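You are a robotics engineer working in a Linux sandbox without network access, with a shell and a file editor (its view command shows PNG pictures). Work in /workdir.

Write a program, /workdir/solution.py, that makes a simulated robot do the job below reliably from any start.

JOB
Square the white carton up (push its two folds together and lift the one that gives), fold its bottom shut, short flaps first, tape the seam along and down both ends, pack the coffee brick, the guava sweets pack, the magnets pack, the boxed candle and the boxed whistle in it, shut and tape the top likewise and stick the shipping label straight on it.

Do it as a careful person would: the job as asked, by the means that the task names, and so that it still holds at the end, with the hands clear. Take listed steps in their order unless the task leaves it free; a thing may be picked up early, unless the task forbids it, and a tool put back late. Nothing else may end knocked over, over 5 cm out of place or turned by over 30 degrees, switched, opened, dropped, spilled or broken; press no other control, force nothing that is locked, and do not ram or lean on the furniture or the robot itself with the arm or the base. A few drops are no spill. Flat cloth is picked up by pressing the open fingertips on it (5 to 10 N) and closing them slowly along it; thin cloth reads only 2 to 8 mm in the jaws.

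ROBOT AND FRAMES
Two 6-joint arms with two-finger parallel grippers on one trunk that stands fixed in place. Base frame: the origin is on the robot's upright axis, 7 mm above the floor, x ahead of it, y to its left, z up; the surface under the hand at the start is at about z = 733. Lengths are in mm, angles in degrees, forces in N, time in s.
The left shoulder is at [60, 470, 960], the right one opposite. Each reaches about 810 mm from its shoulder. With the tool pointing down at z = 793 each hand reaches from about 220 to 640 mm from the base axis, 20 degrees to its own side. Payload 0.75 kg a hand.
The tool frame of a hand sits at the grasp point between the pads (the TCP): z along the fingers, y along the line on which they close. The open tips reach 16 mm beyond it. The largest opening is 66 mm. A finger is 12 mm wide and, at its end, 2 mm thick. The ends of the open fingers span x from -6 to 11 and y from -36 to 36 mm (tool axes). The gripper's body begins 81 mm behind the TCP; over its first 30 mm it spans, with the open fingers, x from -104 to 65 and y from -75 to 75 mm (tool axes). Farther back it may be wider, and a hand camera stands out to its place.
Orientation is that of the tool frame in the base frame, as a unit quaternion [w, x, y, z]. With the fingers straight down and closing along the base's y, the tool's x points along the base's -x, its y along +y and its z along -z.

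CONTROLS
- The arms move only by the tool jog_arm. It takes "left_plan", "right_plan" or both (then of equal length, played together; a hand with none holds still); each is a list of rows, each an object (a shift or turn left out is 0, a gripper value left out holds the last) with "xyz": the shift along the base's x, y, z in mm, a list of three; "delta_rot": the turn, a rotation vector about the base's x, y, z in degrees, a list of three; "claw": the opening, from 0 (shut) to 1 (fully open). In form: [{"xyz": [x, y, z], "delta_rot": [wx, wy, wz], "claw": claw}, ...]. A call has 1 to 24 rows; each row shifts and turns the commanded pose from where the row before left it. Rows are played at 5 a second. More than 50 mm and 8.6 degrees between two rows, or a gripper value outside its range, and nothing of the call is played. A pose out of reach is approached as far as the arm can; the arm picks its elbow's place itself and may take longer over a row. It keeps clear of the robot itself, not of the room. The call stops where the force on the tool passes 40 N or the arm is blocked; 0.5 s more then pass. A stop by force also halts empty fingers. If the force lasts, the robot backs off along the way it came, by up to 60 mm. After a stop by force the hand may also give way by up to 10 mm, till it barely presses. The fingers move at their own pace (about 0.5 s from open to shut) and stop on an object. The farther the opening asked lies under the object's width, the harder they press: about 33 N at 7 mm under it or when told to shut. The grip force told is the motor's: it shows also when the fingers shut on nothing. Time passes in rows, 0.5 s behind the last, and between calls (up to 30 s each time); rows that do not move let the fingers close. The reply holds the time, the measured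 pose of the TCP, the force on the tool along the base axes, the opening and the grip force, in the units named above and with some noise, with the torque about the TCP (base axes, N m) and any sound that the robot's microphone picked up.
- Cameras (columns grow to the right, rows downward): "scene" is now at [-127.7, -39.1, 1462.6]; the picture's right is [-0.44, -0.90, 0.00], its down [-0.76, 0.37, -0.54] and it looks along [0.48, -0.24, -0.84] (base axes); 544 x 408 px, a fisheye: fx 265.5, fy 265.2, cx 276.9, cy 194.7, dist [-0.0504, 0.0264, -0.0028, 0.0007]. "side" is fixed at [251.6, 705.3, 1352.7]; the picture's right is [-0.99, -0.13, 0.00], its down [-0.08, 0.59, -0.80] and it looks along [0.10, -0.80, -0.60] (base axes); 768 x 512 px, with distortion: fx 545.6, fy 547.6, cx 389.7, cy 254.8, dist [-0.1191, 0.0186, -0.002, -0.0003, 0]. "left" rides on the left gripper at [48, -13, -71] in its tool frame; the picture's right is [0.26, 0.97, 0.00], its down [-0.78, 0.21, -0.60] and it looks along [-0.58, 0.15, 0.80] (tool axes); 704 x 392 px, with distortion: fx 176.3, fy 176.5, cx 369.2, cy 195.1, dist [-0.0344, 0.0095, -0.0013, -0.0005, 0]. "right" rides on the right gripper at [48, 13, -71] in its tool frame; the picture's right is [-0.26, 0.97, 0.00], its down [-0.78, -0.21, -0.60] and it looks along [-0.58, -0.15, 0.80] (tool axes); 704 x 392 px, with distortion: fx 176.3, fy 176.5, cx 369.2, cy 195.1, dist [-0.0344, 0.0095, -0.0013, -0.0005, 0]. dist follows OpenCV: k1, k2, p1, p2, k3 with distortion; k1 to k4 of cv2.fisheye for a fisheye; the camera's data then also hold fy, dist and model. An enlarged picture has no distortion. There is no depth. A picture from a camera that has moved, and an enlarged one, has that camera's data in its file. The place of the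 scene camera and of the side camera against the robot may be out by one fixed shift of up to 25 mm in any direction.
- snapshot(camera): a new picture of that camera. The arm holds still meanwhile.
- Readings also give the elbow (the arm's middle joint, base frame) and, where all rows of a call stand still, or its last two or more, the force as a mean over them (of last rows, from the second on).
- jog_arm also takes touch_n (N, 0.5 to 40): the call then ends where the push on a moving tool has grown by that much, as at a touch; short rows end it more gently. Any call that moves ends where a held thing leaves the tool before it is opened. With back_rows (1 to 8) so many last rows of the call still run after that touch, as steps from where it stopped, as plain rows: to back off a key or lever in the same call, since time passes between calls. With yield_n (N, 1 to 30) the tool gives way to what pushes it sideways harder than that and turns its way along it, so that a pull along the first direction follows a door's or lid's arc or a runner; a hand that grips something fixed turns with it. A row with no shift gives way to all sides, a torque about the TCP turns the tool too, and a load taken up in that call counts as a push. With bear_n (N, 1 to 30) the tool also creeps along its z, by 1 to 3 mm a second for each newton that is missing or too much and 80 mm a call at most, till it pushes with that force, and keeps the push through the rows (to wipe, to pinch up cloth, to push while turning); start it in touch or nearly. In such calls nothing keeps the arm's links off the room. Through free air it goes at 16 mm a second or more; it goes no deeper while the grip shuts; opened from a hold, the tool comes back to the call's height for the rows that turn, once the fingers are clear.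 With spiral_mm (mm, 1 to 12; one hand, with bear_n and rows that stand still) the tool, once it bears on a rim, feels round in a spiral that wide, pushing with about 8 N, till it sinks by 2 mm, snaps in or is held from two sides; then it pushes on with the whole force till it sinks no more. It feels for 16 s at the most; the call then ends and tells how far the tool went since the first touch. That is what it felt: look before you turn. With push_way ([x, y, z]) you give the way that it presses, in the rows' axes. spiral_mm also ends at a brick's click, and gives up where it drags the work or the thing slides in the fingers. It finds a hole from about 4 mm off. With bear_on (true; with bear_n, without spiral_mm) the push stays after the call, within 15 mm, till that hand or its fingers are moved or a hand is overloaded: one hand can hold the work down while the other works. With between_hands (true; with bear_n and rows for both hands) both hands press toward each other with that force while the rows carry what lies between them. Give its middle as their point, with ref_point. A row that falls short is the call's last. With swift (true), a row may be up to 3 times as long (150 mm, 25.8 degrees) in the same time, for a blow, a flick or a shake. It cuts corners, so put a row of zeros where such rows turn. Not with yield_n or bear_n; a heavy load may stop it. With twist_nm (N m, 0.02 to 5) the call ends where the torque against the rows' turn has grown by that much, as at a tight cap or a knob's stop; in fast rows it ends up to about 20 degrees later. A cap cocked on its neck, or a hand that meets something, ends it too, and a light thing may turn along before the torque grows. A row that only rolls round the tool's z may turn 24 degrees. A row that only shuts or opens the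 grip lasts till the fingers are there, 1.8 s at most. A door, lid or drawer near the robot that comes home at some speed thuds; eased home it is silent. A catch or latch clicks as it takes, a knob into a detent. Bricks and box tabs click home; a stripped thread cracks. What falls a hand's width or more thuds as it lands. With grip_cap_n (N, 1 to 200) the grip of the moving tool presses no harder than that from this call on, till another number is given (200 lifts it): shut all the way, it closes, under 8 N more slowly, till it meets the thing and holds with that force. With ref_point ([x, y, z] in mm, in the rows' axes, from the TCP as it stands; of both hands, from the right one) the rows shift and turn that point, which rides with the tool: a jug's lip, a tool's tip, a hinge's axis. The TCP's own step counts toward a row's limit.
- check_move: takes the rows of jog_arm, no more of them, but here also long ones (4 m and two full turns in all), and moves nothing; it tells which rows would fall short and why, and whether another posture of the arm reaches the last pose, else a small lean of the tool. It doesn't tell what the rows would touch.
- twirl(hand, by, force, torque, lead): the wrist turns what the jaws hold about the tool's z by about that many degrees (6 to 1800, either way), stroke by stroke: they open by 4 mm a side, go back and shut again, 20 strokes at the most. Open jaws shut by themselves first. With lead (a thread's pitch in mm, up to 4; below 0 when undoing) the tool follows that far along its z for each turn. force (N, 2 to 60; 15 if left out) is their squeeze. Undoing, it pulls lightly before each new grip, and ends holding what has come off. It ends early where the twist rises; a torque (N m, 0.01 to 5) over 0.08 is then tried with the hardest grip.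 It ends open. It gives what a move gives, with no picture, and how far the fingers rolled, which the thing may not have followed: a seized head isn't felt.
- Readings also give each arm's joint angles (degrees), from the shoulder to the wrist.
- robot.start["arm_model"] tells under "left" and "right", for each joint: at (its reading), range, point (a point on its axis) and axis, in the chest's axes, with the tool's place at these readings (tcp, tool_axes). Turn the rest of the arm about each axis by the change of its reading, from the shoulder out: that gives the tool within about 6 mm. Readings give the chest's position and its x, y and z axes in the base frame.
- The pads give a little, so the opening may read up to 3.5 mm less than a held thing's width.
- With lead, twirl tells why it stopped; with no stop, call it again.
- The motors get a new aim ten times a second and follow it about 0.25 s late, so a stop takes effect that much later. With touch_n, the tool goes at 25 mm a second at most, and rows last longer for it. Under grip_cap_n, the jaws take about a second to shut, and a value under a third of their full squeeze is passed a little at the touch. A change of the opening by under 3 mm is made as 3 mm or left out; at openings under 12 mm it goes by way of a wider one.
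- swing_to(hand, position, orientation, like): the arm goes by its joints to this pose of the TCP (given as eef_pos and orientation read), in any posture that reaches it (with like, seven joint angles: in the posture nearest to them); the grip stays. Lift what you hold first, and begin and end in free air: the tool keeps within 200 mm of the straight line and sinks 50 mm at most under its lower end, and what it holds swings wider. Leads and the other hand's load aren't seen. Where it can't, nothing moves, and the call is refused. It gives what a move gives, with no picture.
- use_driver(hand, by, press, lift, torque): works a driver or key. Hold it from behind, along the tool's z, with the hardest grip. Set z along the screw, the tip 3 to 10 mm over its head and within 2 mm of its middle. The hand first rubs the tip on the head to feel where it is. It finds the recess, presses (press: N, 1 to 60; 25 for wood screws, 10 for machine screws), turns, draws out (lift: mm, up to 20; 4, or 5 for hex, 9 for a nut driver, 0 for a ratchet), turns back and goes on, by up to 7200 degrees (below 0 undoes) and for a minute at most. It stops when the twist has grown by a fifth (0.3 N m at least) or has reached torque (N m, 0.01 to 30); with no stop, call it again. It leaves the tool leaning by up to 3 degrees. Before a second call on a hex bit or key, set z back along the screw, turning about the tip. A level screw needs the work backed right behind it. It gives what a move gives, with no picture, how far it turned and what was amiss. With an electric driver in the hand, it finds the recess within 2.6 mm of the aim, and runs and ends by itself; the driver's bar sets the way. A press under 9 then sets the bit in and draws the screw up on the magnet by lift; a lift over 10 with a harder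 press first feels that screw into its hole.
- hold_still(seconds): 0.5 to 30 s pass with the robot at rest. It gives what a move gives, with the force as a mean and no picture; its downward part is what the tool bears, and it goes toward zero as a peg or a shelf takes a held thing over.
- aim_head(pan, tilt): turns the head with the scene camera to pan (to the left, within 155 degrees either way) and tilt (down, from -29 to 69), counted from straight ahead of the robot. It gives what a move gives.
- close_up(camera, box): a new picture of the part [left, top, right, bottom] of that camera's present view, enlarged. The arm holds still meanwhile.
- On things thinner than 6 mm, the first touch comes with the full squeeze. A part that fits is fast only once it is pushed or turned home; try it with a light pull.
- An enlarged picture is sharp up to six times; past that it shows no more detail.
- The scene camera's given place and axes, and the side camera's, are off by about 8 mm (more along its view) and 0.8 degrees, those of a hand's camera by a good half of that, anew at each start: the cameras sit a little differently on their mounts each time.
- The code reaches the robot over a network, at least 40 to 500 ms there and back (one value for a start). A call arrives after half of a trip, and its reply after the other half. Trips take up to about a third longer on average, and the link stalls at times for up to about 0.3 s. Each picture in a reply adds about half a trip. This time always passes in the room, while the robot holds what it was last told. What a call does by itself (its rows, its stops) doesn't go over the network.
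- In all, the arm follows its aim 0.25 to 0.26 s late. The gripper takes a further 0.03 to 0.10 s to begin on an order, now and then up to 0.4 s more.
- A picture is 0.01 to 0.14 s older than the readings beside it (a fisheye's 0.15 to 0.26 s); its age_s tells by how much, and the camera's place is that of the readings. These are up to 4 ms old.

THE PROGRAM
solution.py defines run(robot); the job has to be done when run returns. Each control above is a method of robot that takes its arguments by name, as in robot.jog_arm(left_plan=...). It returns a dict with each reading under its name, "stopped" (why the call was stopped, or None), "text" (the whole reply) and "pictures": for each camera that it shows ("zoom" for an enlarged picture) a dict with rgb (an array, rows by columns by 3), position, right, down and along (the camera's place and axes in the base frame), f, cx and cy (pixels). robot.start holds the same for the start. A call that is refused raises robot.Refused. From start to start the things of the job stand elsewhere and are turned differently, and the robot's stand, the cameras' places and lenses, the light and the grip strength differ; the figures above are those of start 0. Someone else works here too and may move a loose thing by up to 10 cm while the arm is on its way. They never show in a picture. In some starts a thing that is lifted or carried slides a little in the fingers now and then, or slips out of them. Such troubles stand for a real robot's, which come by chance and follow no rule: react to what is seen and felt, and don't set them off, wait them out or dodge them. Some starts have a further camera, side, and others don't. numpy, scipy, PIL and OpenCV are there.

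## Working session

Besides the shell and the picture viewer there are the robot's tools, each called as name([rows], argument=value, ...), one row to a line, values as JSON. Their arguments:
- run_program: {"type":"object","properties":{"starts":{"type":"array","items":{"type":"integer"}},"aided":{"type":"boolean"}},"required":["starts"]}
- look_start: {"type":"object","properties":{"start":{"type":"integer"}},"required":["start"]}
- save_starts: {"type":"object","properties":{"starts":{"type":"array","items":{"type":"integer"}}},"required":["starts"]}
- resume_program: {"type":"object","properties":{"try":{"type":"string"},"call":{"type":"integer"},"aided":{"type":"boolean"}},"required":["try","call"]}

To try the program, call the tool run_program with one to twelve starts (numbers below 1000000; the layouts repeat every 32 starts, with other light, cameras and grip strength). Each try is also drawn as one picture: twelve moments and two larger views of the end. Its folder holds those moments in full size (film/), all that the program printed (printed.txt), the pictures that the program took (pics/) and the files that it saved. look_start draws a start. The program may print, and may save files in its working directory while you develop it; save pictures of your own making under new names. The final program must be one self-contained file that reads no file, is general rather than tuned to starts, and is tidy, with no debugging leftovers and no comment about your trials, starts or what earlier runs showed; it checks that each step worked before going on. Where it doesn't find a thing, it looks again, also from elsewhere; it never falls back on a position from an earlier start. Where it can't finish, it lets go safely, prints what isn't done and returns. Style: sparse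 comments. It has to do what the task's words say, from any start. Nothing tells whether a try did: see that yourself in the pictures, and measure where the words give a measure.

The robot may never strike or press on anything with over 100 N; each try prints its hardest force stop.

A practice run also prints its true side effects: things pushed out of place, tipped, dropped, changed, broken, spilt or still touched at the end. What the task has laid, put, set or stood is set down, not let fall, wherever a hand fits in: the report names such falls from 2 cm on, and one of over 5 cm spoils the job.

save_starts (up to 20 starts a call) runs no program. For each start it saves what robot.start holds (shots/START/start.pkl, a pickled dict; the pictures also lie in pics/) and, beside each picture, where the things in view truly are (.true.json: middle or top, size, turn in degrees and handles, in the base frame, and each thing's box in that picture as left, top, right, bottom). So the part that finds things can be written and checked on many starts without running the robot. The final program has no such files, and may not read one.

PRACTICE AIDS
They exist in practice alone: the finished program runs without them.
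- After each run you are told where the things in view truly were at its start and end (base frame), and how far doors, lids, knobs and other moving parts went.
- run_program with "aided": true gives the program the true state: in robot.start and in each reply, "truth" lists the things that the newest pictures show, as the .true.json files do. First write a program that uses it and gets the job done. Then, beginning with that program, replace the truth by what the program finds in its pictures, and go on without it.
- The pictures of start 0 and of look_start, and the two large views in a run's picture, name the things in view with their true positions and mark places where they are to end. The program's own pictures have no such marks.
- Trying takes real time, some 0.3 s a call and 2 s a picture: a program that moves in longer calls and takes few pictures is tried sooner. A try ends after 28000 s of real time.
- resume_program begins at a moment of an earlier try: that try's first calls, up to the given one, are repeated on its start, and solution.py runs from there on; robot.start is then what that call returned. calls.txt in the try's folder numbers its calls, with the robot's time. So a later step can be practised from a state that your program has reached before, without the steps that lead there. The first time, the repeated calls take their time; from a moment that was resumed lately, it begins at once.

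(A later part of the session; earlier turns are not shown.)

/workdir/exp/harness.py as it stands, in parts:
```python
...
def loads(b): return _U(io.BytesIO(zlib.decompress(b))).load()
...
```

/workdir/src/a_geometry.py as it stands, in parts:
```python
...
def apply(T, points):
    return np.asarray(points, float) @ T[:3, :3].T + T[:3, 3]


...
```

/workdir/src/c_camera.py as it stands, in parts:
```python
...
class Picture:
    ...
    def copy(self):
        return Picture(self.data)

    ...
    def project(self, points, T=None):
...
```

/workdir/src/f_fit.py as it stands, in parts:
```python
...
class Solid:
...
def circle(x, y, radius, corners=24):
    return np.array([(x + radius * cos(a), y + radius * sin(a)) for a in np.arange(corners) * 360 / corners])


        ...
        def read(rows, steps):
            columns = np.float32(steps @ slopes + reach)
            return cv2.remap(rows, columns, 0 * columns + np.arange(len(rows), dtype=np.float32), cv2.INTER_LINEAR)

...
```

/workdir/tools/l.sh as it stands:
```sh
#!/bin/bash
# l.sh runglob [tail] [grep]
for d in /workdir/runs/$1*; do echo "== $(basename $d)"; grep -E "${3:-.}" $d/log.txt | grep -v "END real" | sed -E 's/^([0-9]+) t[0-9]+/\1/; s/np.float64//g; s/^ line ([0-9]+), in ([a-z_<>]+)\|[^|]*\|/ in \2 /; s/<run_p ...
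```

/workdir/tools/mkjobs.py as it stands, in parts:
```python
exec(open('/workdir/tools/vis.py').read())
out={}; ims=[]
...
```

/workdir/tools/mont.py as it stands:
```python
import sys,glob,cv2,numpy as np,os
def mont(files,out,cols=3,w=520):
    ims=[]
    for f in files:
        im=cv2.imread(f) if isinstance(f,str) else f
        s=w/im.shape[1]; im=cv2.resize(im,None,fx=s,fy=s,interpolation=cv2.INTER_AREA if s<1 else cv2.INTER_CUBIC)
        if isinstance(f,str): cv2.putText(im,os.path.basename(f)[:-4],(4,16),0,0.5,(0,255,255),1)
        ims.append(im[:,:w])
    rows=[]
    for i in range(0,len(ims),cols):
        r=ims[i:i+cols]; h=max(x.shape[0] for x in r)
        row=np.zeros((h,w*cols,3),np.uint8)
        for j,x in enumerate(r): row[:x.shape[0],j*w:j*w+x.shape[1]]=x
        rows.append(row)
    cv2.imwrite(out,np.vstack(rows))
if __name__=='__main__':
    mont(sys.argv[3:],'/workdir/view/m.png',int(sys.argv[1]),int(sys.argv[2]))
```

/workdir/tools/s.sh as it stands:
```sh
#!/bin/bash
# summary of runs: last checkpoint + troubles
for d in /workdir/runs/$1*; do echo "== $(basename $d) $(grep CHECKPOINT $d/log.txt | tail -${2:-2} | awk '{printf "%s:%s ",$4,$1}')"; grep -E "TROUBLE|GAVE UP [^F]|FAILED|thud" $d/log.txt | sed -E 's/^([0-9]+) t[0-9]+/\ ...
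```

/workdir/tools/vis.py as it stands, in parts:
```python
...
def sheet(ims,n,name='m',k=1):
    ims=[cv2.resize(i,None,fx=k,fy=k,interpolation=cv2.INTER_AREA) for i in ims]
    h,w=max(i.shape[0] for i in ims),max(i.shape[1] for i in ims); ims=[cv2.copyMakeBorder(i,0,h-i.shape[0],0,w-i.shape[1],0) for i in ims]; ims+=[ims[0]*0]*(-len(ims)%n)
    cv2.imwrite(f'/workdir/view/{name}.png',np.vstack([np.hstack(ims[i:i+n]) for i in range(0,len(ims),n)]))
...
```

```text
truly, parts that move: white carton back wall turns from 90 (shut) to 0 (open) degrees: 178 at the start, 178 to 178 on the way, 178 at the end; white carton back bottom flap turns from 90 (shut) to 0 (open) degrees: 0 at the start, 0 to 0 on the way, 0 at the end; white carton back top flap turns from 90 (shut) to 0 (open) degrees: 0 at the start, 0 to 0 on the way, 0 at the end; white carton left bottom flap turns from 90 (shut) to 0 (open) degrees: 0 at the start, 0 to 0 on the way, 0 at the end; white carton left wall turns from 90 (shut) to 0 (open) degrees: 2 at the start, 2 to 2 on the way, 2 at the end; white carton front bottom flap turns from 90 (shut) to 0 (open) degrees: 0 at the start, 0 to 0 on the way, 0 at the end; white carton front top flap turns from 90 (shut) to 0 (open) degrees: 0 at the start, 0 to 0 on the way, 0 at the end; white carton left top flap turns from 90 (shut) to 0 (open) degrees: 0 at the start, 0 to 0 on the way, 0 at the end
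Failed('the magnets pack is not in the fingers')

start 39: the program ran to its end; ended at 876 s after 430 calls; force stops 0; side effects: none; picture: runs/090_start39/film.png
truly, at the start (base frame, mm): white carton middle [378.0, -9.0, 751.0], turned -107.0 degrees; coffee brick middle [476.0, 196.0, 767.0], turned 130.0 degrees; white carton inside top [336.0, 4.0, 837.0], turned -107.0 degrees; guava sweets pack middle [369.0, 274.0, 764.0], turned 95.0 degrees; magnets pack middle [520.0, 314.0, 761.0], turned -114.0 degrees; boxed candle middle [644.0, 247.0, 768.0], turned 12.0 degrees; boxed whistle middle [601.0, 32.0, 766.0], turned 16.0 degrees; shipping label middle [532.0, -239.0, 824.0], turned -97.0 degrees; white carton back bottom flap middle [238.0, -143.0, 760.0], turned to 0.0 degrees (shut 90.0, open 0.0); white carton back wall middle [328.0, -172.0, 760.0], turned to 178.0 degrees (shut 90.0, open 0.0); white carton front bottom flap middle [289.0, 19.0, 751.0], turned to 0.0 degrees (shut 90.0, open 0.0); white carton left bottom flap middle [303.0, 51.0, 757.0], turned to 0.0 degrees (shut 90.0, open 0.0); white carton left wall middle [389.0, 24.0, 757.0], turned to 2.0 degrees (shut 90.0, open 0.0); white carton back top flap middle [417.0, -200.0, 760.0], turned to 0.0 degrees (shut 90.0, open 0.0); white carton front top flap middle [468.0, -37.0, 751.0], turned to 0.0 degrees (shut 90.0, open 0.0); white carton left top flap middle [475.0, -3.0, 757.0], turned to 0.0 degrees (shut 90.0, open 0.0)
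truly, at the end (base frame, mm): white carton middle [229.0, -143.0, 885.0], turned -65.0 degrees; coffee brick middle [420.0, 399.0, 767.0], turned -15.0 degrees; white carton inside top [307.0, -106.0, 930.0], turned -65.0 degrees; guava sweets pack middle [315.0, 308.0, 764.0], turned -30.0 degrees; magnets pack middle [520.0, 314.0, 761.0], turned -114.0 degrees; boxed candle middle [644.0, 247.0, 768.0], turned 12.0 degrees; boxed whistle middle [315.0, 413.0, 766.0], turned 164.0 degrees; shipping label middle [532.0, -239.0, 824.0], turned -97.0 degrees; red tape gun middle [340.0, -436.0, 778.0], turned -10.0 degrees; white carton right wall middle [361.0, -219.0, 885.0], turned to 87.7 degrees (shut 90.0, open 0.0); white carton right bottom flap middle [344.0, -180.0, 932.0], turned to 89.9 degrees (shut 90.0, open 0.0); white carton front bottom flap middle [268.0, -125.0, 936.0], turned to 90.2 degrees (shut 90.0, open 0.0); white carton right top flap middle [361.0, -219.0, 795.0], turned to -0.0 degrees (shut 90.0, open 0.0); white carton back bottom flap middle [349.0, -93.0, 936.0], turned to 90.2 degrees (shut 90.0, open 0.0)
truly, parts that move: white carton back bottom flap turns from 90 (shut) to 0 (open) degrees: 0 at the start, -1.4 to 90.3 on the way, 90.2 at the end; white carton back wall turns from 90 (shut) to 0 (open) degrees: 178 at the start, 83.5 to 178 on the way, 92.3 at the end; white carton front bottom flap turns from 90 (shut) to 0 (open) degrees: 0 at the start, -2.7 to 90.3 on the way, 90.2 at the end; white carton left bottom flap turns from 90 (shut) to 0 (open) degrees: 0 at the start, 0 to 91.9 on the way, 89.9 at the end; white carton left wall turns from 90 (shut) to 0 (open) degrees: 2 at the start, 2 to 96.5 on the way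, 87.7 at the end; white carton back top flap turns from 90 (shut) to 0 (open) degrees: 0 at the start, 0 to 1.5 on the way, 0.4 at the end; white carton front top flap turns from 90 (shut) to 0 (open) degrees: 0 at the start, -0.9 to 1.5 on the way, 1.4 at the end; white carton left top flap turns from 90 (shut) to 0 (open) degrees: 0 at the start, 0 to 0 on the way, 0 at the end
Failed('the tape does not cover the seam and both ends')

start 40: the program ran to its end; ended at 967 s after 547 calls; force stops 0; side effects: order carton back bottom is still touched; order carton front bottom is still touched; picture: runs/090_start40/film.png
truly, at the start (base frame, mm): white carton middle [383.0, -89.0, 743.0], turned -113.0 degrees; coffee brick middle [373.0, 130.0, 760.0], turned 120.0 degrees; white carton inside top [342.0, -72.0, 830.0], turned -113.0 degrees; guava sweets pack middle [550.0, 207.0, 757.0], turned -16.0 degrees; magnets pack middle [652.0, -105.0, 754.0], turned 58.0 degrees; boxed candle middle [672.0, 167.0, 761.0], turned 29.0 degrees; boxed whistle middle [554.0, 35.0, 759.0], turned 74.0 degrees; shipping label middle [616.0, -365.0, 817.0], turned -108.0 degrees; white carton back top flap middle [405.0, -282.0, 753.0], turned to 0.0 degrees (shut 90.0, open 0.0); white carton back wall middle [318.0, -246.0, 753.0], turned to 178.0 degrees (shut 90.0, open 0.0); white carton front top flap middle [470.0, -125.0, 743.0], turned to 0.0 degrees (shut 90.0, open 0.0); white carton back bottom flap middle [231.0, -210.0, 753.0], turned to 0.0 degrees (shut 90.0, open 0.0); white carton left top flap middle [480.0, -91.0, 750.0], turned to 0.0 degrees (shut 90.0, open 0.0); white carton left wall middle [397.0, -56.0, 750.0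], turned to 2.0 degrees (shut 90.0, open 0.0); label feeder middle [640.0, -373.0, 779.0], turned -108.0 degrees; red tape gun middle [382.0, -516.0, 771.0], turned -11.0 degrees
truly, at the end (base frame, mm): white carton middle [274.0, -142.0, 878.0], turned -71.0 degrees; coffee brick middle [497.0, 368.0, 760.0], turned -15.0 degrees; white carton inside top [356.0, -113.0, 923.0], turned -71.0 degrees; guava sweets pack middle [533.0, 263.0, 757.0], turned 165.0 degrees; magnets pack middle [383.0, 279.0, 754.0], turned -16.0 degrees; boxed candle middle [672.0, 167.0, 761.0], turned 29.0 degrees; boxed whistle middle [397.0, 369.0, 759.0], turned -14.0 degrees; shipping label middle [616.0, -365.0, 817.0], turned -108.0 degrees; white carton left bottom flap middle [330.0, -42.0, 925.0], turned to 90.0 degrees (shut 90.0, open 0.0); white carton front bottom flap middle [315.0, -128.0, 929.0], turned to 90.3 degrees (shut 90.0, open 0.0); white carton back bottom flap middle [399.0, -105.0, 929.0], turned to 90.3 degrees (shut 90.0, open 0.0); white carton left wall middle [317.0, -1.0, 878.0], turned to 87.7 degrees (shut 90.0, open 0.0); white carton back wall middle [440.0, -90.0, 878.0], turned to 92.3 degrees (shut 90.0, open 0.0); white carton right bottom flap middle [385.0, -190.0, 925.0], turned to 90.0 degrees (shut 90.0, open 0.0); white carton left top flap middle [317.0, -1.0, 788.0], turned to -0.0 degrees (shut 90.0, open 0.0); white carton front top flap middle [275.0, -142.0, 784.0], turned to 0.7 degrees (shut 90.0, open 0.0)
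truly, parts that move: white carton back top flap turns from 90 (shut) to 0 (open) degrees: 0 at the start, 0 to 2.4 on the way, 1.5 at the end; white carton back wall turns from 90 (shut) to 0 (open) degrees: 178 at the start, 84.6 to 178 on the way, 92.3 at the end; white carton front top flap turns from 90 (shut) to 0 (open) degrees: 0 at the start, -3.4 to 0.7 on the way, 0.7 at the end; white carton back bottom flap turns from 90 (shut) to 0 (open) degrees: 0 at the start, -1.5 to 90.3 on the way, 90.3 at the end; white carton left top flap turns from 90 (shut) to 0 (open) degrees: 0 at the start, 0 to 0.1 on the way, -0 at the end; white carton left wall turns from 90 (shut) to 0 (open) degrees: 2 at the start, 2 to 95.5 on the way, 87.7 at the end; white carton front bottom flap turns from 90 (shut) to 0 (open) degrees: 0 at the start, -2.9 to 90.3 on the way, 90.3 at the end; white carton left bottom flap turns from 90 (shut) to 0 (open) degrees: 0 at the start, 0 to 95.8 on the way, 90 at the end
Failed('the tape does not stick to the carton')

start 41: the program ran to its end; ended at 1078 s after 593 calls; force stops 0; side effects: order carton back bottom is still touched; order carton front bottom is still touched; order gun is still touched; picture: runs/090_start41/film.png
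truly, at the start (base frame, mm): white carton middle [329.0, -108.0, 734.0], turned -70.0 degrees; coffee brick middle [248.0, 98.0, 750.0], turned -83.0 degrees; white carton inside top [287.0, -124.0, 820.0], turned -70.0 degrees; guava sweets pack middle [362.0, 123.0, 747.0], turned 88.0 degrees; magnets pack middle [347.0, 266.0, 744.0], turned -8.0 degrees; boxed candle middle [502.0, 135.0, 751.0], turned -149.0 degrees; boxed whistle middle [558.0, -18.0, 749.0], turned -110.0 degrees; shipping label middle [681.0, -309.0, 807.0], turned -70.0 degrees; white carton left wall middle [317.0, -75.0, 740.0], turned to 2.0 degrees (shut 90.0, open 0.0); white carton left bottom flap middle [233.0, -107.0, 740.0], turned to 0.0 degrees (shut 90.0, open 0.0); white carton front bottom flap middle [241.0, -141.0, 734.0], turned to 0.0 degrees (shut 90.0, open 0.0); white carton back wall middle [388.0, -268.0, 743.0], turned to 178.0 degrees (shut 90.0, open 0.0); white carton left top flap middle [401.0, -44.0, 740.0], turned to 0.0 degrees (shut 90.0, open 0.0); white carton front top flap middle [417.0, -76.0, 734.0], turned to 0.0 degrees (shut 90.0, open 0.0); white carton back bottom flap middle [300.0, -300.0, 743.0], turned to 0.0 degrees (shut 90.0, open 0.0); white carton back top flap middle [476.0, -235.0, 743.0], turned to 0.0 degrees (shut 90.0, open 0.0)
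truly, at the end (base frame, mm): white carton middle [297.0, -181.0, 876.0], turned -63.0 degrees; coffee brick middle [459.0, 366.0, 750.0], turned 164.0 degrees; white carton inside top [372.0, -138.0, 921.0], turned -63.0 degrees; guava sweets pack middle [249.0, 341.0, 747.0], turned -75.0 degrees; magnets pack middle [347.0, 266.0, 744.0], turned -8.0 degrees; boxed candle middle [458.0, 264.0, 751.0], turned 165.0 degrees; boxed whistle middle [351.0, 384.0, 749.0], turned -15.0 degrees; shipping label middle [681.0, -309.0, 807.0], turned -70.0 degrees; white carton left bottom flap middle [336.0, -71.0, 916.0], turned to 90.0 degrees (shut 90.0, open 0.0); white carton front bottom flap middle [332.0, -157.0, 927.0], turned to 90.2 degrees (shut 90.0, open 0.0); white carton left wall middle [321.0, -36.0, 866.0], turned to 87.7 degrees (shut 90.0, open 0.0); white carton back bottom flap middle [413.0, -123.0, 928.0], turned to 90.3 degrees (shut 90.0, open 0.0); red tape gun middle [437.0, -407.0, 1140.0], turned 149.0 degrees; white carton back wall middle [454.0, -108.0, 879.0], turned to 92.3 degrees (shut 90.0, open 0.0); white carton right bottom flap middle [410.0, -210.0, 931.0], turned to 90.0 degrees (shut 90.0, open 0.0); white carton left top flap middle [326.0, -43.0, 776.0], turned to 0.0 degrees (shut 90.0, open 0.0)
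truly, parts that move: white carton left wall turns from 90 (shut) to 0 (open) degrees: 2 at the start, 2 to 97 on the way, 87.7 at the end; white carton left bottom flap turns from 90 (shut) to 0 (open) degrees: 0 at the start, 0 to 94.5 on the way, 90 at the end; white carton front bottom flap turns from 90 (shut) to 0 (open) degrees: 0 at the start, -1.9 to 90.3 on the way, 90.2 at the end; white carton back wall turns from 90 (shut) to 0 (open) degrees: 178 at the start, 83 to 178 on the way, 92.3 at the end; white carton left top flap turns from 90 (shut) to 0 (open) degrees: 0 at the start, 0 to 0 on the way, 0 at the end; white carton front top flap turns from 90 (shut) to 0 (open) degrees: 0 at the start, -5.1 to 0.6 on the way, -0.4 at the end; white carton back bottom flap turns from 90 (shut) to 0 (open) degrees: 0 at the start, -1.5 to 90.3 on the way, 90.3 at the end; white carton back top flap turns from 90 (shut) to 0 (open) degrees: 0 at the start, 0 to 4.3 on the way, 2.1 at the end
Failed('the carton is not to be seen')

start 42: the program ran to its end; ended at 848 s after 473 calls; force stops 0; side effects: order carton back bottom is still touched; order carton front bottom is still touched; order gun is still touched; picture: runs/090_start42/film.png
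truly, at the start (base frame, mm): white carton middle [303.0, 73.0, 738.0], turned -64.0 degrees; coffee brick middle [242.0, 323.0, 754.0], turned -76.0 degrees; white carton inside top [263.0, 54.0, 824.0], turned -64.0 degrees; guava sweets pack middle [359.0, 272.0, 751.0], turned -9.0 degrees; magnets pack middle [571.0, 12.0, 748.0], turned 57.0 degrees; boxed candle middle [523.0, 150.0, 755.0], turned -161.0 degrees; boxed whistle middle [524.0, 295.0, 753.0], turned 56.0 degrees; shipping label middle [598.0, -163.0, 811.0], turned -122.0 degrees; white carton left top flap middle [368.0, 144.0, 745.0], turned to 0.0 degrees (shut 90.0, open 0.0); white carton front top flap middle [387.0, 114.0, 738.0], turned to 0.0 degrees (shut 90.0, open 0.0); white carton left wall middle [288.0, 105.0, 745.0], turned to 2.0 degrees (shut 90.0, open 0.0); white carton left bottom flap middle [207.0, 65.0, 745.0], turned to 0.0 degrees (shut 90.0, open 0.0); white carton front bottom flap middle [218.0, 32.0, 738.0], turned to 0.0 degrees (shut 90.0, open 0.0); red tape gun middle [501.0, -344.0, 765.0], turned 3.0 degrees
truly, at the end (base frame, mm): white carton middle [253.0, -132.0, 872.0], turned -70.0 degrees; coffee brick middle [242.0, 323.0, 754.0], turned -76.0 degrees; white carton inside top [335.0, -103.0, 917.0], turned -70.0 degrees; guava sweets pack middle [443.0, 400.0, 751.0], turned -15.0 degrees; magnets pack middle [338.0, 414.0, 748.0], turned 165.0 degrees; boxed candle middle [354.0, 505.0, 755.0], turned -180.0 degrees; boxed whistle middle [524.0, 295.0, 753.0], turned 56.0 degrees; shipping label middle [598.0, -163.0, 811.0], turned -122.0 degrees; white carton left bottom flap middle [308.0, -32.0, 919.0], turned to 90.0 degrees (shut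 90.0, open 0.0); white carton front bottom flap middle [294.0, -118.0, 923.0], turned to 90.3 degrees (shut 90.0, open 0.0); white carton left wall middle [295.0, 9.0, 872.0], turned to 87.7 degrees (shut 90.0, open 0.0); white carton back bottom flap middle [378.0, -94.0, 923.0], turned to 90.3 degrees (shut 90.0, open 0.0); red tape gun middle [425.0, -355.0, 1133.0], turned 115.0 degrees; white carton back wall middle [419.0, -80.0, 872.0], turned to 92.3 degrees (shut 90.0, open 0.0); white carton right bottom flap middle [364.0, -179.0, 919.0], turned to 90.0 degrees (shut 90.0, open 0.0); white carton left top flap middle [295.0, 9.0, 782.0], turned to 0.0 degrees (shut 90.0, open 0.0)
truly, parts that move: white carton left top flap turns from 90 (shut) to 0 (open) degrees: 0 at the start, 0 to 0 on the way, 0 at the end; white carton front top flap turns from 90 (shut) to 0 (open) degrees: 0 at the start, -1.3 to 1.7 on the way, -0.3 at the end; white carton left wall turns from 90 (shut) to 0 (open) degrees: 2 at the start, 2 to 98.3 on the way, 87.7 at the end; white carton left bottom flap turns from 90 (shut) to 0 (open) degrees: 0 at the start, 0 to 95.3 on the way, 90 at the end; white carton front bottom flap turns from 90 (shut) to 0 (open) degrees: 0 at the start, -2.7 to 90.3 on the way, 90.3 at the end; white carton right bottom flap turns from 90 (shut) to 0 (open) degrees: -0 at the start, -0 to 126.9 on the way, 90 at the end; white carton right wall turns from 90 (shut) to 0 (open) degrees: 2 at the start, 2 to 92.6 on the way, 87.7 at the end; white carton back bottom flap turns from 90 (shut) to 0 (open) degrees: 0 at the start, -1.2 to 90.3 on the way, 90.3 at the end
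Failed('a flap stands open beside the hand')

start 43: the program ran to its end; ended at 779 s after 423 calls; force stops 0; side effects: none; picture: runs/090_start43/film.png
truly, at the start (base frame, mm): white carton middle [361.0, -50.0, 751.0], turned -87.0 degrees; coffee brick middle [264.0, 232.0, 767.0], turned 108.0 degrees; white carton inside top [317.0, -52.0, 837.0], turned -87.0 degrees; guava sweets pack middle [381.0, 145.0, 764.0], turned -125.0 degrees; magnets pack middle [593.0, -33.0, 761.0], turned 29.0 degrees; boxed candle middle [530.0, 261.0, 768.0], turned -11.0 degrees; boxed whistle middle [581.0, -148.0, 766.0], turned -122.0 degrees; shipping label middle [586.0, -265.0, 824.0], turned -87.0 degrees; white carton back wall middle [369.0, -220.0, 761.0], turned to 178.0 degrees (shut 90.0, open 0.0); white carton left wall middle [360.0, -15.0, 758.0], turned to 2.0 degrees (shut 90.0, open 0.0); white carton left bottom flap middle [270.0, -19.0, 758.0], turned to 0.0 degrees (shut 90.0, open 0.0); white carton back top flap middle [463.0, -215.0, 761.0], turned to 0.0 degrees (shut 90.0, open 0.0); white carton back bottom flap middle [275.0, -224.0, 761.0], turned to 0.0 degrees (shut 90.0, open 0.0); white carton left top flap middle [449.0, -11.0, 758.0], turned to 0.0 degrees (shut 90.0, open 0.0); white carton front bottom flap middle [267.0, -54.0, 751.0], turned to 0.0 degrees (shut 90.0, open 0.0); white carton front top flap middle [455.0, -46.0, 751.0], turned to 0.0 degrees (shut 90.0, open 0.0)
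truly, at the end (base frame, mm): white carton middle [279.0, -162.0, 885.0], turned -73.0 degrees; coffee brick middle [264.0, 232.0, 767.0], turned 108.0 degrees; white carton inside top [362.0, -137.0, 930.0], turned -73.0 degrees; guava sweets pack middle [411.0, 367.0, 764.0], turned 165.0 degrees; magnets pack middle [598.0, -125.0, 761.0], turned 29.0 degrees; boxed candle middle [530.0, 261.0, 768.0], turned -11.0 degrees; boxed whistle middle [321.0, 412.0, 766.0], turned -15.0 degrees; shipping label middle [586.0, -265.0, 824.0], turned -87.0 degrees; white carton right wall middle [398.0, -257.0, 885.0], turned to 87.7 degrees (shut 90.0, open 0.0); white carton right bottom flap middle [387.0, -215.0, 933.0], turned to 88.8 degrees (shut 90.0, open 0.0); white carton front bottom flap middle [309.0, -153.0, 966.0], turned to 46.3 degrees (shut 90.0, open 0.0); white carton left bottom flap middle [338.0, -65.0, 933.0], turned to 88.8 degrees (shut 90.0, open 0.0); white carton back bottom flap middle [416.0, -127.0, 966.0], turned to 47.0 degrees (shut 90.0, open 0.0); white carton right top flap middle [398.0, -257.0, 796.0], turned to -0.0 degrees (shut 90.0, open 0.0); white carton left wall middle [327.0, -24.0, 885.0], turned to 87.7 degrees (shut 90.0, open 0.0); white carton back wall middle [447.0, -118.0, 885.0], turned to 92.3 degrees (shut 90.0, open 0.0)
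truly, parts that move: white carton back wall turns from 90 (shut) to 0 (open) degrees: 178 at the start, 85.3 to 178 on the way, 92.3 at the end; white carton left wall turns from 90 (shut) to 0 (open) degrees: 2 at the start, 2 to 94.7 on the way, 87.7 at the end; white carton left bottom flap turns from 90 (shut) to 0 (open) degrees: 0 at the start, 0 to 95.1 on the way, 88.8 at the end; white carton back top flap turns from 90 (shut) to 0 (open) degrees: 0 at the start, -0.2 to 1.6 on the way, 1.4 at the end; white carton back bottom flap turns from 90 (shut) to 0 (open) degrees: 0 at the start, -1.2 to 90.3 on the way, 47 at the end; white carton left top flap turns from 90 (shut) to 0 (open) degrees: 0 at the start, 0 to 0 on the way, 0 at the end; white carton front bottom flap turns from 90 (shut) to 0 (open) degrees: 0 at the start, -2.6 to 90.3 on the way, 46.3 at the end; white carton front top flap turns from 90 (shut) to 0 (open) degrees: 0 at the start, 0 to 1.1 on the way, 0.2 at the end
Failed('the long flaps spring open too far')

start 46: the program ran to its end; ended at 1018 s after 557 calls; force stops 0; side effects: none; picture: runs/090_start46/film.png
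truly, at the start (base frame, mm): white carton middle [355.0, -77.0, 736.0], turned -71.0 degrees; coffee brick middle [288.0, 119.0, 752.0], turned -52.0 degrees; white carton inside top [312.0, -91.0, 823.0], turned -71.0 degrees; guava sweets pack middle [642.0, 125.0, 749.0], turned -77.0 degrees; magnets pack middle [502.0, 127.0, 746.0], turned -2.0 degrees; boxed candle middle [611.0, -129.0, 753.0], turned 23.0 degrees; boxed whistle middle [548.0, 39.0, 751.0], turned -99.0 degrees; shipping label middle [739.0, -249.0, 810.0], turned -99.0 degrees; white carton back wall middle [409.0, -238.0, 746.0], turned to 178.0 degrees (shut 90.0, open 0.0); white carton back bottom flap middle [320.0, -268.0, 746.0], turned to 0.0 degrees (shut 90.0, open 0.0); white carton back top flap middle [498.0, -208.0, 746.0], turned to 0.0 degrees (shut 90.0, open 0.0); white carton front bottom flap middle [266.0, -107.0, 736.0], turned to 0.0 degrees (shut 90.0, open 0.0); white carton left wall middle [343.0, -44.0, 743.0], turned to 2.0 degrees (shut 90.0, open 0.0); white carton left bottom flap middle [258.0, -72.0, 743.0], turned to 0.0 degrees (shut 90.0, open 0.0); white carton front top flap middle [444.0, -47.0, 736.0], turned to 0.0 degrees (shut 90.0, open 0.0); white carton left top flap middle [429.0, -15.0, 743.0], turned to 0.0 degrees (shut 90.0, open 0.0)
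truly, at the end (base frame, mm): white carton middle [300.0, -160.0, 871.0], turned -74.0 degrees; coffee brick middle [326.0, 383.0, 752.0], turned 180.0 degrees; white carton inside top [384.0, -136.0, 916.0], turned -74.0 degrees; guava sweets pack middle [642.0, 125.0, 749.0], turned -77.0 degrees; magnets pack middle [430.0, 396.0, 746.0], turned 180.0 degrees; boxed candle middle [611.0, -129.0, 753.0], turned 23.0 degrees; boxed whistle middle [554.0, 38.0, 751.0], turned -89.0 degrees; shipping label middle [739.0, -249.0, 810.0], turned -99.0 degrees; white carton right bottom flap middle [408.0, -215.0, 918.0], turned to 90.0 degrees (shut 90.0, open 0.0); white carton right wall middle [418.0, -257.0, 871.0], turned to 87.7 degrees (shut 90.0, open 0.0); white carton front bottom flap middle [342.0, -148.0, 921.0], turned to 90.2 degrees (shut 90.0, open 0.0); white carton right top flap middle [418.0, -257.0, 781.0], turned to -0.0 degrees (shut 90.0, open 0.0); white carton back bottom flap middle [428.0, -131.0, 921.0], turned to 90.3 degrees (shut 90.0, open 0.0); red tape gun middle [559.0, -527.0, 763.0], turned 20.0 degrees
truly, parts that move: white carton back wall turns from 90 (shut) to 0 (open) degrees: 178 at the start, 84 to 178 on the way, 92.3 at the end; white carton back bottom flap turns from 90 (shut) to 0 (open) degrees: 0 at the start, -1.1 to 90.3 on the way, 90.3 at the end; white carton back top flap turns from 90 (shut) to 0 (open) degrees: 0 at the start, 0 to 4.9 on the way, 2.1 at the end; white carton front bottom flap turns from 90 (shut) to 0 (open) degrees: 0 at the start, -1.9 to 90.3 on the way, 90.2 at the end; white carton left wall turns from 90 (shut) to 0 (open) degrees: 2 at the start, 2 to 96 on the way, 87.7 at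 the end; white carton left bottom flap turns from 90 (shut) to 0 (open) degrees: 0 at the start, 0 to 95.2 on the way, 90 at the end; white carton front top flap turns from 90 (shut) to 0 (open) degrees: 0 at the start, -1.1 to 1 on the way, -1.1 at the end; white carton left top flap turns from 90 (shut) to 0 (open) degrees: 0 at the start, 0 to 0 on the way, 0 at the end
Failed('the tape does not cover the seam and both ends')

start 47: the program ran to its end; ended at 804 s after 454 calls; force stops 0; side effects: none; picture: runs/090_start47/film.png
truly, at the start (base frame, mm): white carton middle [365.0, -4.0, 743.0], turned -88.0 degrees; coffee brick middle [278.0, 235.0, 759.0], turned -88.0 degrees; white carton inside top [320.0, -6.0, 830.0], turned -88.0 degrees; guava sweets pack middle [497.0, 278.0, 756.0], turned -152.0 degrees; magnets pack middle [368.0, 197.0, 753.0], turned 140.0 degrees; boxed candle middle [555.0, 166.0, 760.0], turned -136.0 degrees; boxed whistle middle [571.0, -3.0, 758.0], turned 55.0 degrees; shipping label middle [630.0, -228.0, 817.0], turned -113.0 degrees; white carton left wall middle [363.0, 31.0, 750.0], turned to 2.0 degrees (shut 90.0, open 0.0); white carton back bottom flap middle [278.0, -178.0, 753.0], turned to 0.0 degrees (shut 90.0, open 0.0); white carton left top flap middle [453.0, 35.0, 750.0], turned to 0.0 degrees (shut 90.0, open 0.0); white carton front bottom flap middle [271.0, -8.0, 743.0], turned to 0.0 degrees (shut 90.0, open 0.0); white carton left bottom flap middle [273.0, 27.0, 750.0], turned to 0.0 degrees (shut 90.0, open 0.0); white carton back wall middle [372.0, -174.0, 753.0], turned to 178.0 degrees (shut 90.0, open 0.0); white carton front top flap middle [458.0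, 0.0, 743.0], turned to 0.0 degrees (shut 90.0, open 0.0); white carton back top flap middle [466.0, -170.0, 753.0], turned to 0.0 degrees (shut 90.0, open 0.0)
truly, at the end (base frame, mm): white carton middle [381.0, -285.0, 878.0], turned -30.0 degrees; coffee brick middle [278.0, 235.0, 759.0], turned -88.0 degrees; white carton inside top [424.0, -210.0, 922.0], turned -30.0 degrees; guava sweets pack middle [497.0, 278.0, 756.0], turned -152.0 degrees; magnets pack middle [397.0, 369.0, 753.0], turned 165.0 degrees; boxed candle middle [555.0, 166.0, 760.0], turned -136.0 degrees; boxed whistle middle [321.0, 413.0, 758.0], turned 165.0 degrees; shipping label middle [630.0, -228.0, 817.0], turned -113.0 degrees; white carton front bottom flap middle [402.0, -247.0, 928.0], turned to 90.2 degrees (shut 90.0, open 0.0); white carton left bottom flap middle [358.0, -173.0, 925.0], turned to 90.0 degrees (shut 90.0, open 0.0); white carton front top flap middle [381.0, -285.0, 784.0], turned to -0.3 degrees (shut 90.0, open 0.0); white carton back bottom flap middle [452.0, -175.0, 928.0], turned to 90.3 degrees (shut 90.0, open 0.0); white carton left wall middle [322.0, -150.0, 878.0], turned to 87.7 degrees (shut 90.0, open 0.0); red tape gun middle [518.0, -497.0, 770.0], turned 5.0 degrees
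truly, parts that move: white carton left wall turns from 90 (shut) to 0 (open) degrees: 2 at the start, 2 to 93.5 on the way, 87.7 at the end; white carton back bottom flap turns from 90 (shut) to 0 (open) degrees: 0 at the start, -1.1 to 90.3 on the way, 90.3 at the end; white carton left top flap turns from 90 (shut) to 0 (open) degrees: 0 at the start, 0 to 0 on the way, 0 at the end; white carton front bottom flap turns from 90 (shut) to 0 (open) degrees: 0 at the start, -2.4 to 90.3 on the way, 90.2 at the end; white carton left bottom flap turns from 90 (shut) to 0 (open) degrees: 0 at the start, 0 to 94.8 on the way, 90 at the end; white carton back wall turns from 90 (shut) to 0 (open) degrees: 178 at the start, 86.5 to 178 on the way, 92.3 at the end; white carton front top flap turns from 90 (shut) to 0 (open) degrees: 0 at the start, -0.3 to 1.1 on the way, -0.3 at the end; white carton back top flap turns from 90 (shut) to 0 (open) degrees: 0 at the start, 0 to 1.8 on the way, 1.4 at the end
Failed('the carton is not to be seen')

start 48: the program ran to its end; ended at 1106 s after 575 calls; force stops 0; side effects: order carton back bottom is still touched; order carton front bottom is still touched; order gun is still touched; picture: runs/090_start48/film.png
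truly, at the start (base frame, mm): white carton middle [356.0, 0.0, 748.0], turned -87.0 degrees; coffee brick middle [325.0, 248.0, 765.0], turned -72.0 degrees; white carton inside top [311.0, -2.0, 835.0], turned -87.0 degrees; guava sweets pack middle [450.0, 283.0, 762.0], turned 82.0 degrees; magnets pack middle [537.0, 198.0, 759.0], turned 13.0 degrees; boxed candle middle [595.0, 311.0, 766.0], turned 126.0 degrees; boxed whistle middle [626.0, 46.0, 764.0], turned -38.0 degrees; shipping label middle [585.0, -303.0, 822.0], turned -97.0 degrees; white carton back wall middle [363.0, -170.0, 758.0], turned to 178.0 degrees (shut 90.0, open 0.0); white carton left wall middle [354.0, 35.0, 755.0], turned to 2.0 degrees (shut 90.0, open 0.0); white carton back bottom flap middle [270.0, -174.0, 758.0], turned to 0.0 degrees (shut 90.0, open 0.0); white carton front bottom flap middle [262.0, -4.0, 748.0], turned to 0.0 degrees (shut 90.0, open 0.0); white carton left bottom flap middle [264.0, 31.0, 755.0], turned to 0.0 degrees (shut 90.0, open 0.0); white carton back top flap middle [457.0, -166.0, 758.0], turned to 0.0 degrees (shut 90.0, open 0.0); white carton front top flap middle [449.0, 4.0, 748.0], turned to 0.0 degrees (shut 90.0, open 0.0); white carton left top flap middle [444.0, 39.0, 755.0], turned to 0.0 degrees (shut 90.0, open 0.0)
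truly, at the end (base frame, mm): white carton middle [290.0, -174.0, 883.0], turned -69.0 degrees; coffee brick middle [325.0, 248.0, 765.0], turned -72.0 degrees; white carton inside top [371.0, -143.0, 928.0], turned -69.0 degrees; guava sweets pack middle [450.0, 283.0, 762.0], turned 82.0 degrees; magnets pack middle [537.0, 198.0, 759.0], turned 13.0 degrees; boxed candle middle [595.0, 311.0, 766.0], turned 126.0 degrees; boxed whistle middle [626.0, 46.0, 764.0], turned -38.0 degrees; shipping label middle [585.0, -303.0, 822.0], turned -97.0 degrees; white carton left bottom flap middle [342.0, -73.0, 930.0], turned to 90.0 degrees (shut 90.0, open 0.0); white carton front bottom flap middle [330.0, -159.0, 934.0], turned to 90.2 degrees (shut 90.0, open 0.0); white carton left wall middle [329.0, -32.0, 883.0], turned to 87.7 degrees (shut 90.0, open 0.0); white carton back bottom flap middle [414.0, -134.0, 934.0], turned to 90.3 degrees (shut 90.0, open 0.0); red tape gun middle [442.0, -396.0, 1149.0], turned 113.0 degrees; white carton back wall middle [454.0, -118.0, 883.0], turned to 92.3 degrees (shut 90.0, open 0.0); white carton right bottom flap middle [402.0, -219.0, 930.0], turned to 90.0 degrees (shut 90.0, open 0.0); white carton left top flap middle [329.0, -32.0, 793.0], turned to 0.0 degrees (shut 90.0, open 0.0)
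truly, parts that move: white carton back wall turns from 90 (shut) to 0 (open) degrees: 178 at the start, 84.8 to 178 on the way, 92.3 at the end; white carton left wall turns from 90 (shut) to 0 (open) degrees: 2 at the start, 2 to 95.2 on the way, 87.7 at the end; white carton back bottom flap turns from 90 (shut) to 0 (open) degrees: 0 at the start, -1.5 to 90.3 on the way, 90.3 at the end; white carton front bottom flap turns from 90 (shut) to 0 (open) degrees: 0 at the start, -2.8 to 90.2 on the way, 90.2 at the end; white carton left bottom flap turns from 90 (shut) to 0 (open) degrees: 0 at the start, 0 to 94.1 on the way, 90 at the end; white carton back top flap turns from 90 (shut) to 0 (open) degrees: 0 at the start, 0 to 3.9 on the way, 0.5 at the end; white carton front top flap turns from 90 (shut) to 0 (open) degrees: 0 at the start, -1.5 to 1.2 on the way, 0.5 at the end; white carton left top flap turns from 90 (shut) to 0 (open) degrees: 0 at the start, 0 to 0 on the way, 0 at the end
Failed('a flap stands open beside the hand')

start 51: the program ran to its end; ended at 472 s after 252 calls; force stops 0; side effects: order carton left bottom is still touched; order carton front bottom is still touched; order carton back bottom is still touched; order carton right bottom is still touched; picture: runs/090_start51/film.png
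truly, at the start (base frame, mm): white carton middle [434.0, 76.0, 738.0], turned -78.0 degrees; coffee brick middle [260.0, 247.0, 754.0], turned -95.0 degrees; white carton inside top [390.0, 67.0, 824.0], turned -78.0 degrees; guava sweets pack middle [376.0, 397.0, 751.0], turned 126.0 degrees; magnets pack middle [559.0, 414.0, 748.0], turned 133.0 degrees; boxed candle middle [474.0, 308.0, 755.0], turned 11.0 degrees; boxed whistle middle [365.0, 279.0, 753.0], turned -151.0 degrees; shipping label middle [674.0, -162.0, 811.0], turned -71.0 degrees; white carton back bottom flap middle [378.0, -110.0, 747.0], turned to 0.0 degrees (shut 90.0, open 0.0); white carton front bottom flap middle [342.0, 56.0, 738.0], turned to 0.0 degrees (shut 90.0, open 0.0); white carton back wall middle [470.0, -90.0, 747.0], turned to 178.0 degrees (shut 90.0, open 0.0); white carton left bottom flap middle [338.0, 91.0, 744.0], turned to 0.0 degrees (shut 90.0, open 0.0); white carton left wall middle [426.0, 110.0, 744.0], turned to 2.0 degrees (shut 90.0, open 0.0); white carton back top flap middle [561.0, -70.0, 747.0], turned to 0.0 degrees (shut 90.0, open 0.0); white carton front top flap middle [525.0, 96.0, 738.0], turned to 0.0 degrees (shut 90.0, open 0.0); white carton left top flap middle [514.0, 129.0, 744.0], turned to 0.0 degrees (shut 90.0, open 0.0)
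truly, at the end (base frame, mm): white carton middle [231.0, -168.0, 872.0], turned -74.0 degrees; coffee brick middle [260.0, 247.0, 754.0], turned -95.0 degrees; white carton inside top [315.0, -144.0, 917.0], turned -74.0 degrees; guava sweets pack middle [376.0, 397.0, 751.0], turned 126.0 degrees; magnets pack middle [576.0, 484.0, 748.0], turned 134.0 degrees; boxed candle middle [471.0, 317.0, 755.0], turned 10.0 degrees; boxed whistle middle [365.0, 279.0, 753.0], turned -151.0 degrees; shipping label middle [674.0, -162.0, 811.0], turned -71.0 degrees; white carton back wall middle [400.0, -125.0, 872.0], turned to 92.3 degrees (shut 90.0, open 0.0); white carton left bottom flap middle [292.0, -72.0, 916.0], turned to 94.6 degrees (shut 90.0, open 0.0); white carton back bottom flap middle [400.0, -125.0, 966.0], turned to -1.0 degrees (shut 90.0, open 0.0); white carton front bottom flap middle [231.0, -168.0, 966.0], turned to -0.3 degrees (shut 90.0, open 0.0); white carton right bottom flap middle [339.0, -222.0, 914.0], turned to 96.2 degrees (shut 90.0, open 0.0); white carton left wall middle [281.0, -30.0, 872.0], turned to 87.7 degrees (shut 90.0, open 0.0); white carton back top flap middle [399.0, -126.0, 778.0], turned to 1.1 degrees (shut 90.0, open 0.0); white carton right wall middle [350.0, -264.0, 872.0], turned to 87.7 degrees (shut 90.0, open 0.0)
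truly, parts that move: white carton back bottom flap turns from 90 (shut) to 0 (open) degrees: 0 at the start, -1.5 to 0 on the way, -1 at the end; white carton front bottom flap turns from 90 (shut) to 0 (open) degrees: 0 at the start, -2.4 to 0.2 on the way, -0.3 at the end; white carton back wall turns from 90 (shut) to 0 (open) degrees: 178 at the start, 83.3 to 178 on the way, 92.3 at the end; white carton left bottom flap turns from 90 (shut) to 0 (open) degrees: 0 at the start, 0 to 94.9 on the way, 94.6 at the end; white carton left wall turns from 90 (shut) to 0 (open) degrees: 2 at the start, 2 to 96.7 on the way, 87.7 at the end; white carton back top flap turns from 90 (shut) to 0 (open) degrees: 0 at the start, 0 to 1.2 on the way, 1.1 at the end; white carton front top flap turns from 90 (shut) to 0 (open) degrees: 0 at the start, 0 to 0.7 on the way, 0.2 at the end; white carton left top flap turns from 90 (shut) to 0 (open) degrees: 0 at the start, 0 to 0 on the way, 0 at the end
Failed('a short flap stands open')
```

```bash
cd /workdir
N=5 W=120 tools/s.sh 090 2; tools/l.sh 090 4 " tape \("
```

```text
== 090_start32 stand:159 fold1:320 
174 see_carton 36/150! FAILED
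174 the carton is not to be seen shut_flaps>fold_flaps>crease_short_flaps>see_carton:1287
180 see_carton 32/165! FAILED
216 a short flap stands open shut_flaps>fold_flaps:1729
249 see_label 0/0! 0/26! 0/0! 0/8! 0/0! 0/18! 0/34! 0/136! 0/4! FAILED
== 090_start36 square:90 stand:100 
111 a short flap stands open shut_flaps>fold_flaps:1729
151 a short flap stands open shut_flaps>fold_flaps:1729
191 a short flap stands open shut_flaps>fold_flaps:1729
231 a short flap stands open shut_flaps>fold_flaps:1729
== 090_start38 survey:44 
55 the magnets pack is not in the fingers make_room>move_aside>pick:2056
82 it found no way there; nothing moved make_room>move_aside>put>fly>travel>swing>call>call>_answer:54
115 it found no way there; nothing moved make_room>move_aside>put>fly>travel>swing>call>call>_answer:54
148 the magnets pack is not in the fingers make_room>move_aside>pick:2056
== 090_start39 stand:159 fold1:195 
207 out of reach tape_seam>pass_gun>fly>travel:805
212 stopped in row 3 (left hand): the arm was blocked (hand on the other arm) recover>park>fly>travel:805
244 see_thing 0/48! 0/48! 0/48! 1/2! 0/48! 0/4! 0/0! 0/51! 0/39! FAILED
332 the tape does not cover the seam and both ends tape_seam:2275
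430 the tape does not cover the seam and both ends tape_seam:2275
== 090_start40 stand:224 fold1:339 
131 stopped in row 6 (left hand): the held thing left the tool make_room>move_aside>pick>line:370
235 a short flap stands open shut_flaps>fold_flaps:1729
274 a short flap stands open shut_flaps>fold_flaps:1729
372 TEXT ['heard: thud', 'stopped in row 22 (right hand): the held thing left the tool']
372 stopped in row 22 (right hand): the held thing left the tool tape_seam>lay_tape>fly>travel:805
== 090_start41 stand:208 fold1:324 
219 a short flap stands open shut_flaps>fold_flaps:1729
259 a short flap stands open shut_flaps>fold_flaps:1729
412 the tape does not cover the seam and both ends tape_seam:2275
467 a flap stands open beside the hand tape_seam>lay_tape>press_seam:1872
538 the tape does not cover the seam and both ends tape_seam:2275
== 090_start42 stand:236 fold1:286 
49 the right arm does not reach make_room>move_aside>pick>line>stroke>__init__:267
73 the magnets pack is not in the fingers make_room>move_aside>pick:2056
375 the tape does not cover the seam and both ends tape_seam:2275
431 a flap stands open beside the hand tape_seam>lay_tape>press_seam:1872
450 a flap stands open beside the hand tape_seam>lay_tape>press_seam:1872
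== 090_start43 square:168 stand:178 
89 see_thing 0/49! FAILED
89 the magnets pack is not to be seen make_room>move_aside>pick>see_thing:1319
189 a short flap stands open shut_flaps>fold_flaps:1729
222 see_label 0/0! 0/32! 5/5! 0/0! 0/0! 0/34! 2/2! 0/46! 0/6! FAILED
259 a short flap stands open shut_flaps>fold_flaps:1729
== 090_start46 stand:143 fold1:231 
154 a short flap stands open shut_flaps>fold_flaps:1729
320 the tape does not cover the seam and both ends tape_seam:2275
422 the tape does not cover the seam and both ends tape_seam:2275
478 a flap stands open beside the hand tape_seam>lay_tape>press_seam:1872
557 the tape does not cover the seam and both ends tape_seam:2275
== 090_start47 stand:159 fold1:256 
170 a short flap stands open shut_flaps>fold_flaps:1729
203 see_label 0/0! 0/0! 0/26! 0/0! 0/0! 4/6! 0/44! 0/34! 0/22! FAILED
332 stopped in row 17 (right hand): the held thing left the tool tape_seam>return_gun>line:370
338 see_carton 27/136! FAILED
356 see_carton 22/141! 55/159! 34/161! 52/267! 48/276! FAILED
== 090_start48 stand:100 fold1:229 
126 a short flap stands open shut_flaps>fold_flaps:1729
165 a short flap stands open shut_flaps>fold_flaps:1729
316 the tape does not cover the seam and both ends tape_seam:2275
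416 the tape does not cover the seam and both ends tape_seam:2275
520 the tape does not cover the seam and both ends tape_seam:2275
== 090_start51 square:90 stand:102 
128 a short flap stands open shut_flaps>fold_flaps:1729
172 a short flap stands open shut_flaps>fold_flaps:1729
212 a short flap stands open shut_flaps>fold_flaps:1729
252 a short flap stands open shut_flaps>fold_flaps:1729
== 090_start32
403 tape (99 0 0 0 0 95 99 99)
== 090_start36
== 090_start38
== 090_start39
332 tape (99 99 99 99 99 99 99 21)
430 tape (99 99 99 99 99 99 99 26)
== 090_start40
== 090_start41
412 tape (93 0 0 0 0 95 99 99)
538 tape (98 0 0 0 0 97 98 99)
== 090_start42
375 tape (99 91 0 0 0 0 99 97)
== 090_start43
== 090_start46
320 tape (66 0 0 0 0 91 99 99)
422 tape (50 0 0 0 0 91 99 99)
557 tape (74 91 0 0 0 95 99 99)
== 090_start47
== 090_start48
316 tape (98 91 0 0 0 95 99 13)
416 tape (99 99 99 99 99 99 99 4)
520 tape (92 0 0 0 0 95 99 11)
== 090_start51
```

```bash
cd /workdir && python3 tools/mont.py 2 720 runs/090*/v_*tape.jpg
```

```text
(no output)
```

View /workdir/view/m.png

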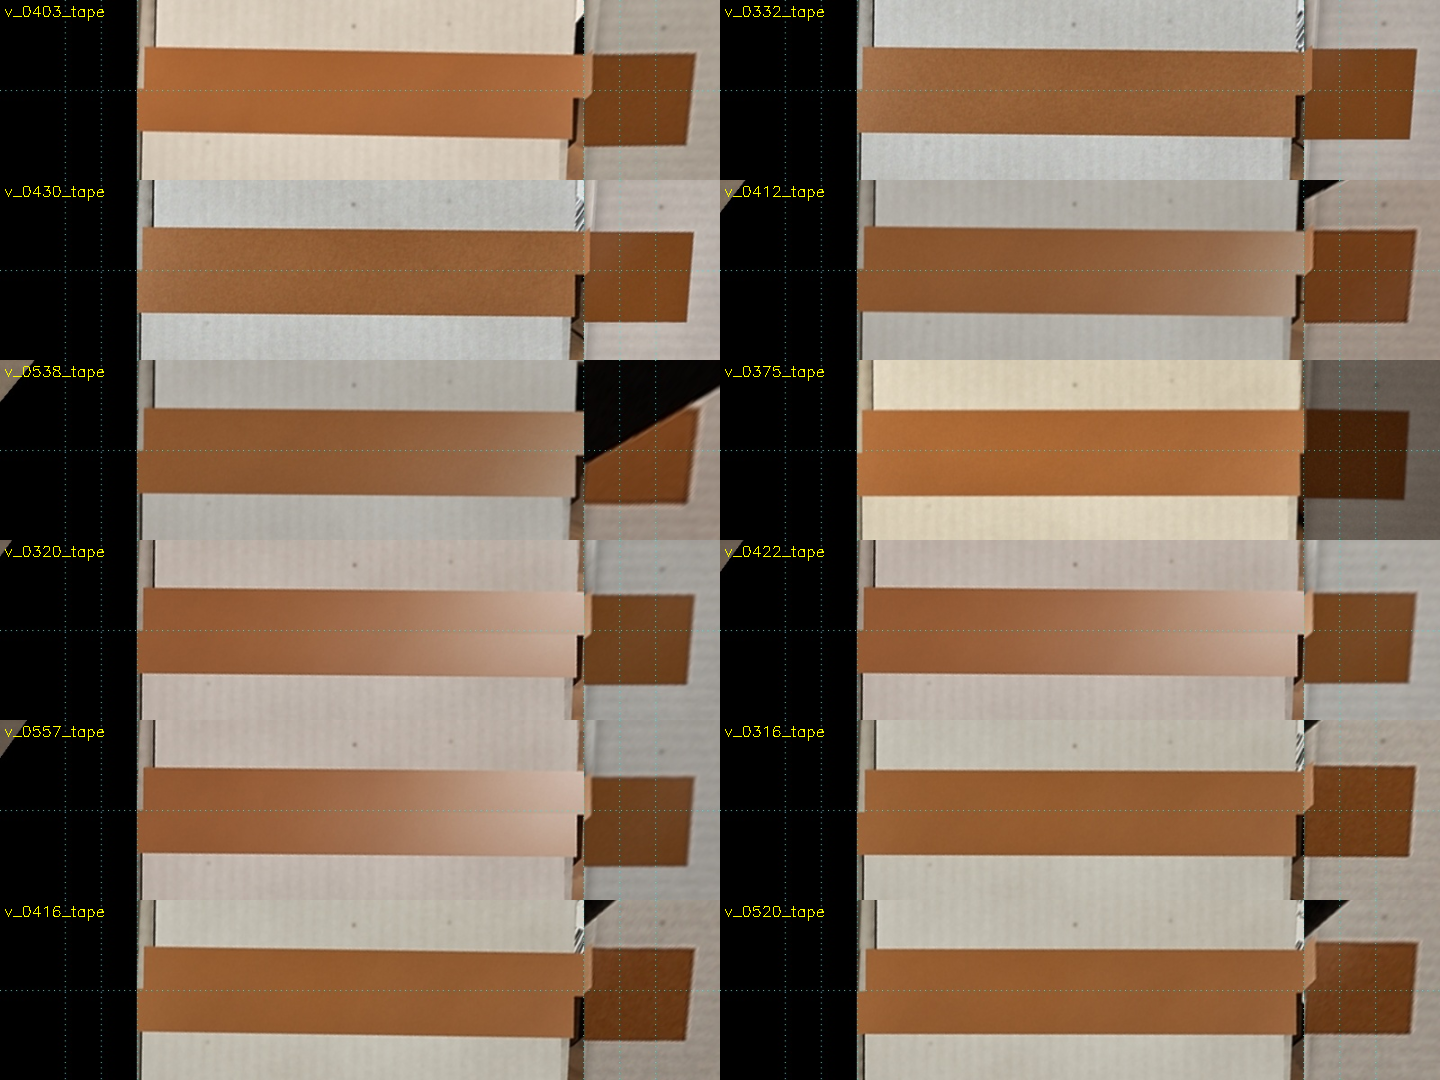

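```bash
cd /workdir && cat > /tmp/a.py <<'E'
exec(open('/workdir/tools/vis.py').read())
ims=[]
for f in sorted(glob.glob('/workdir/runs/090*/kp_*_tape.pkl')):
    (lid,ps),_=loads(open(f,'rb').read()); p=Picture(ps[0][0]); p.pose=ps[0][1]
    uv=p.project(apply(lid,[124,0,-30])).astype(int); im=p.rgb[...,::-1].copy()
    for z in(20,40,60): 
        for y in(-34,34): cv2.circle(im,tuple(p.project(apply(lid,[124,y,-z])).astype(int)),1,(255,255,0),-1)
    im=cv2.copyMakeBorder(im,100,100,100,100,0)[uv[1]+10:uv[1]+190,uv[0]+40:uv[0]+160]
    im=cv2.resize(im,None,fx=2,fy=2,interpolation=cv2.INTER_CUBIC); cv2.putText(im,f[23:33],(3,14),0,.5,(0,255,255)); ims.append(im)
sheet(ims,6)
E
python3 /tmp/a.py
```

```text
(no output)
```

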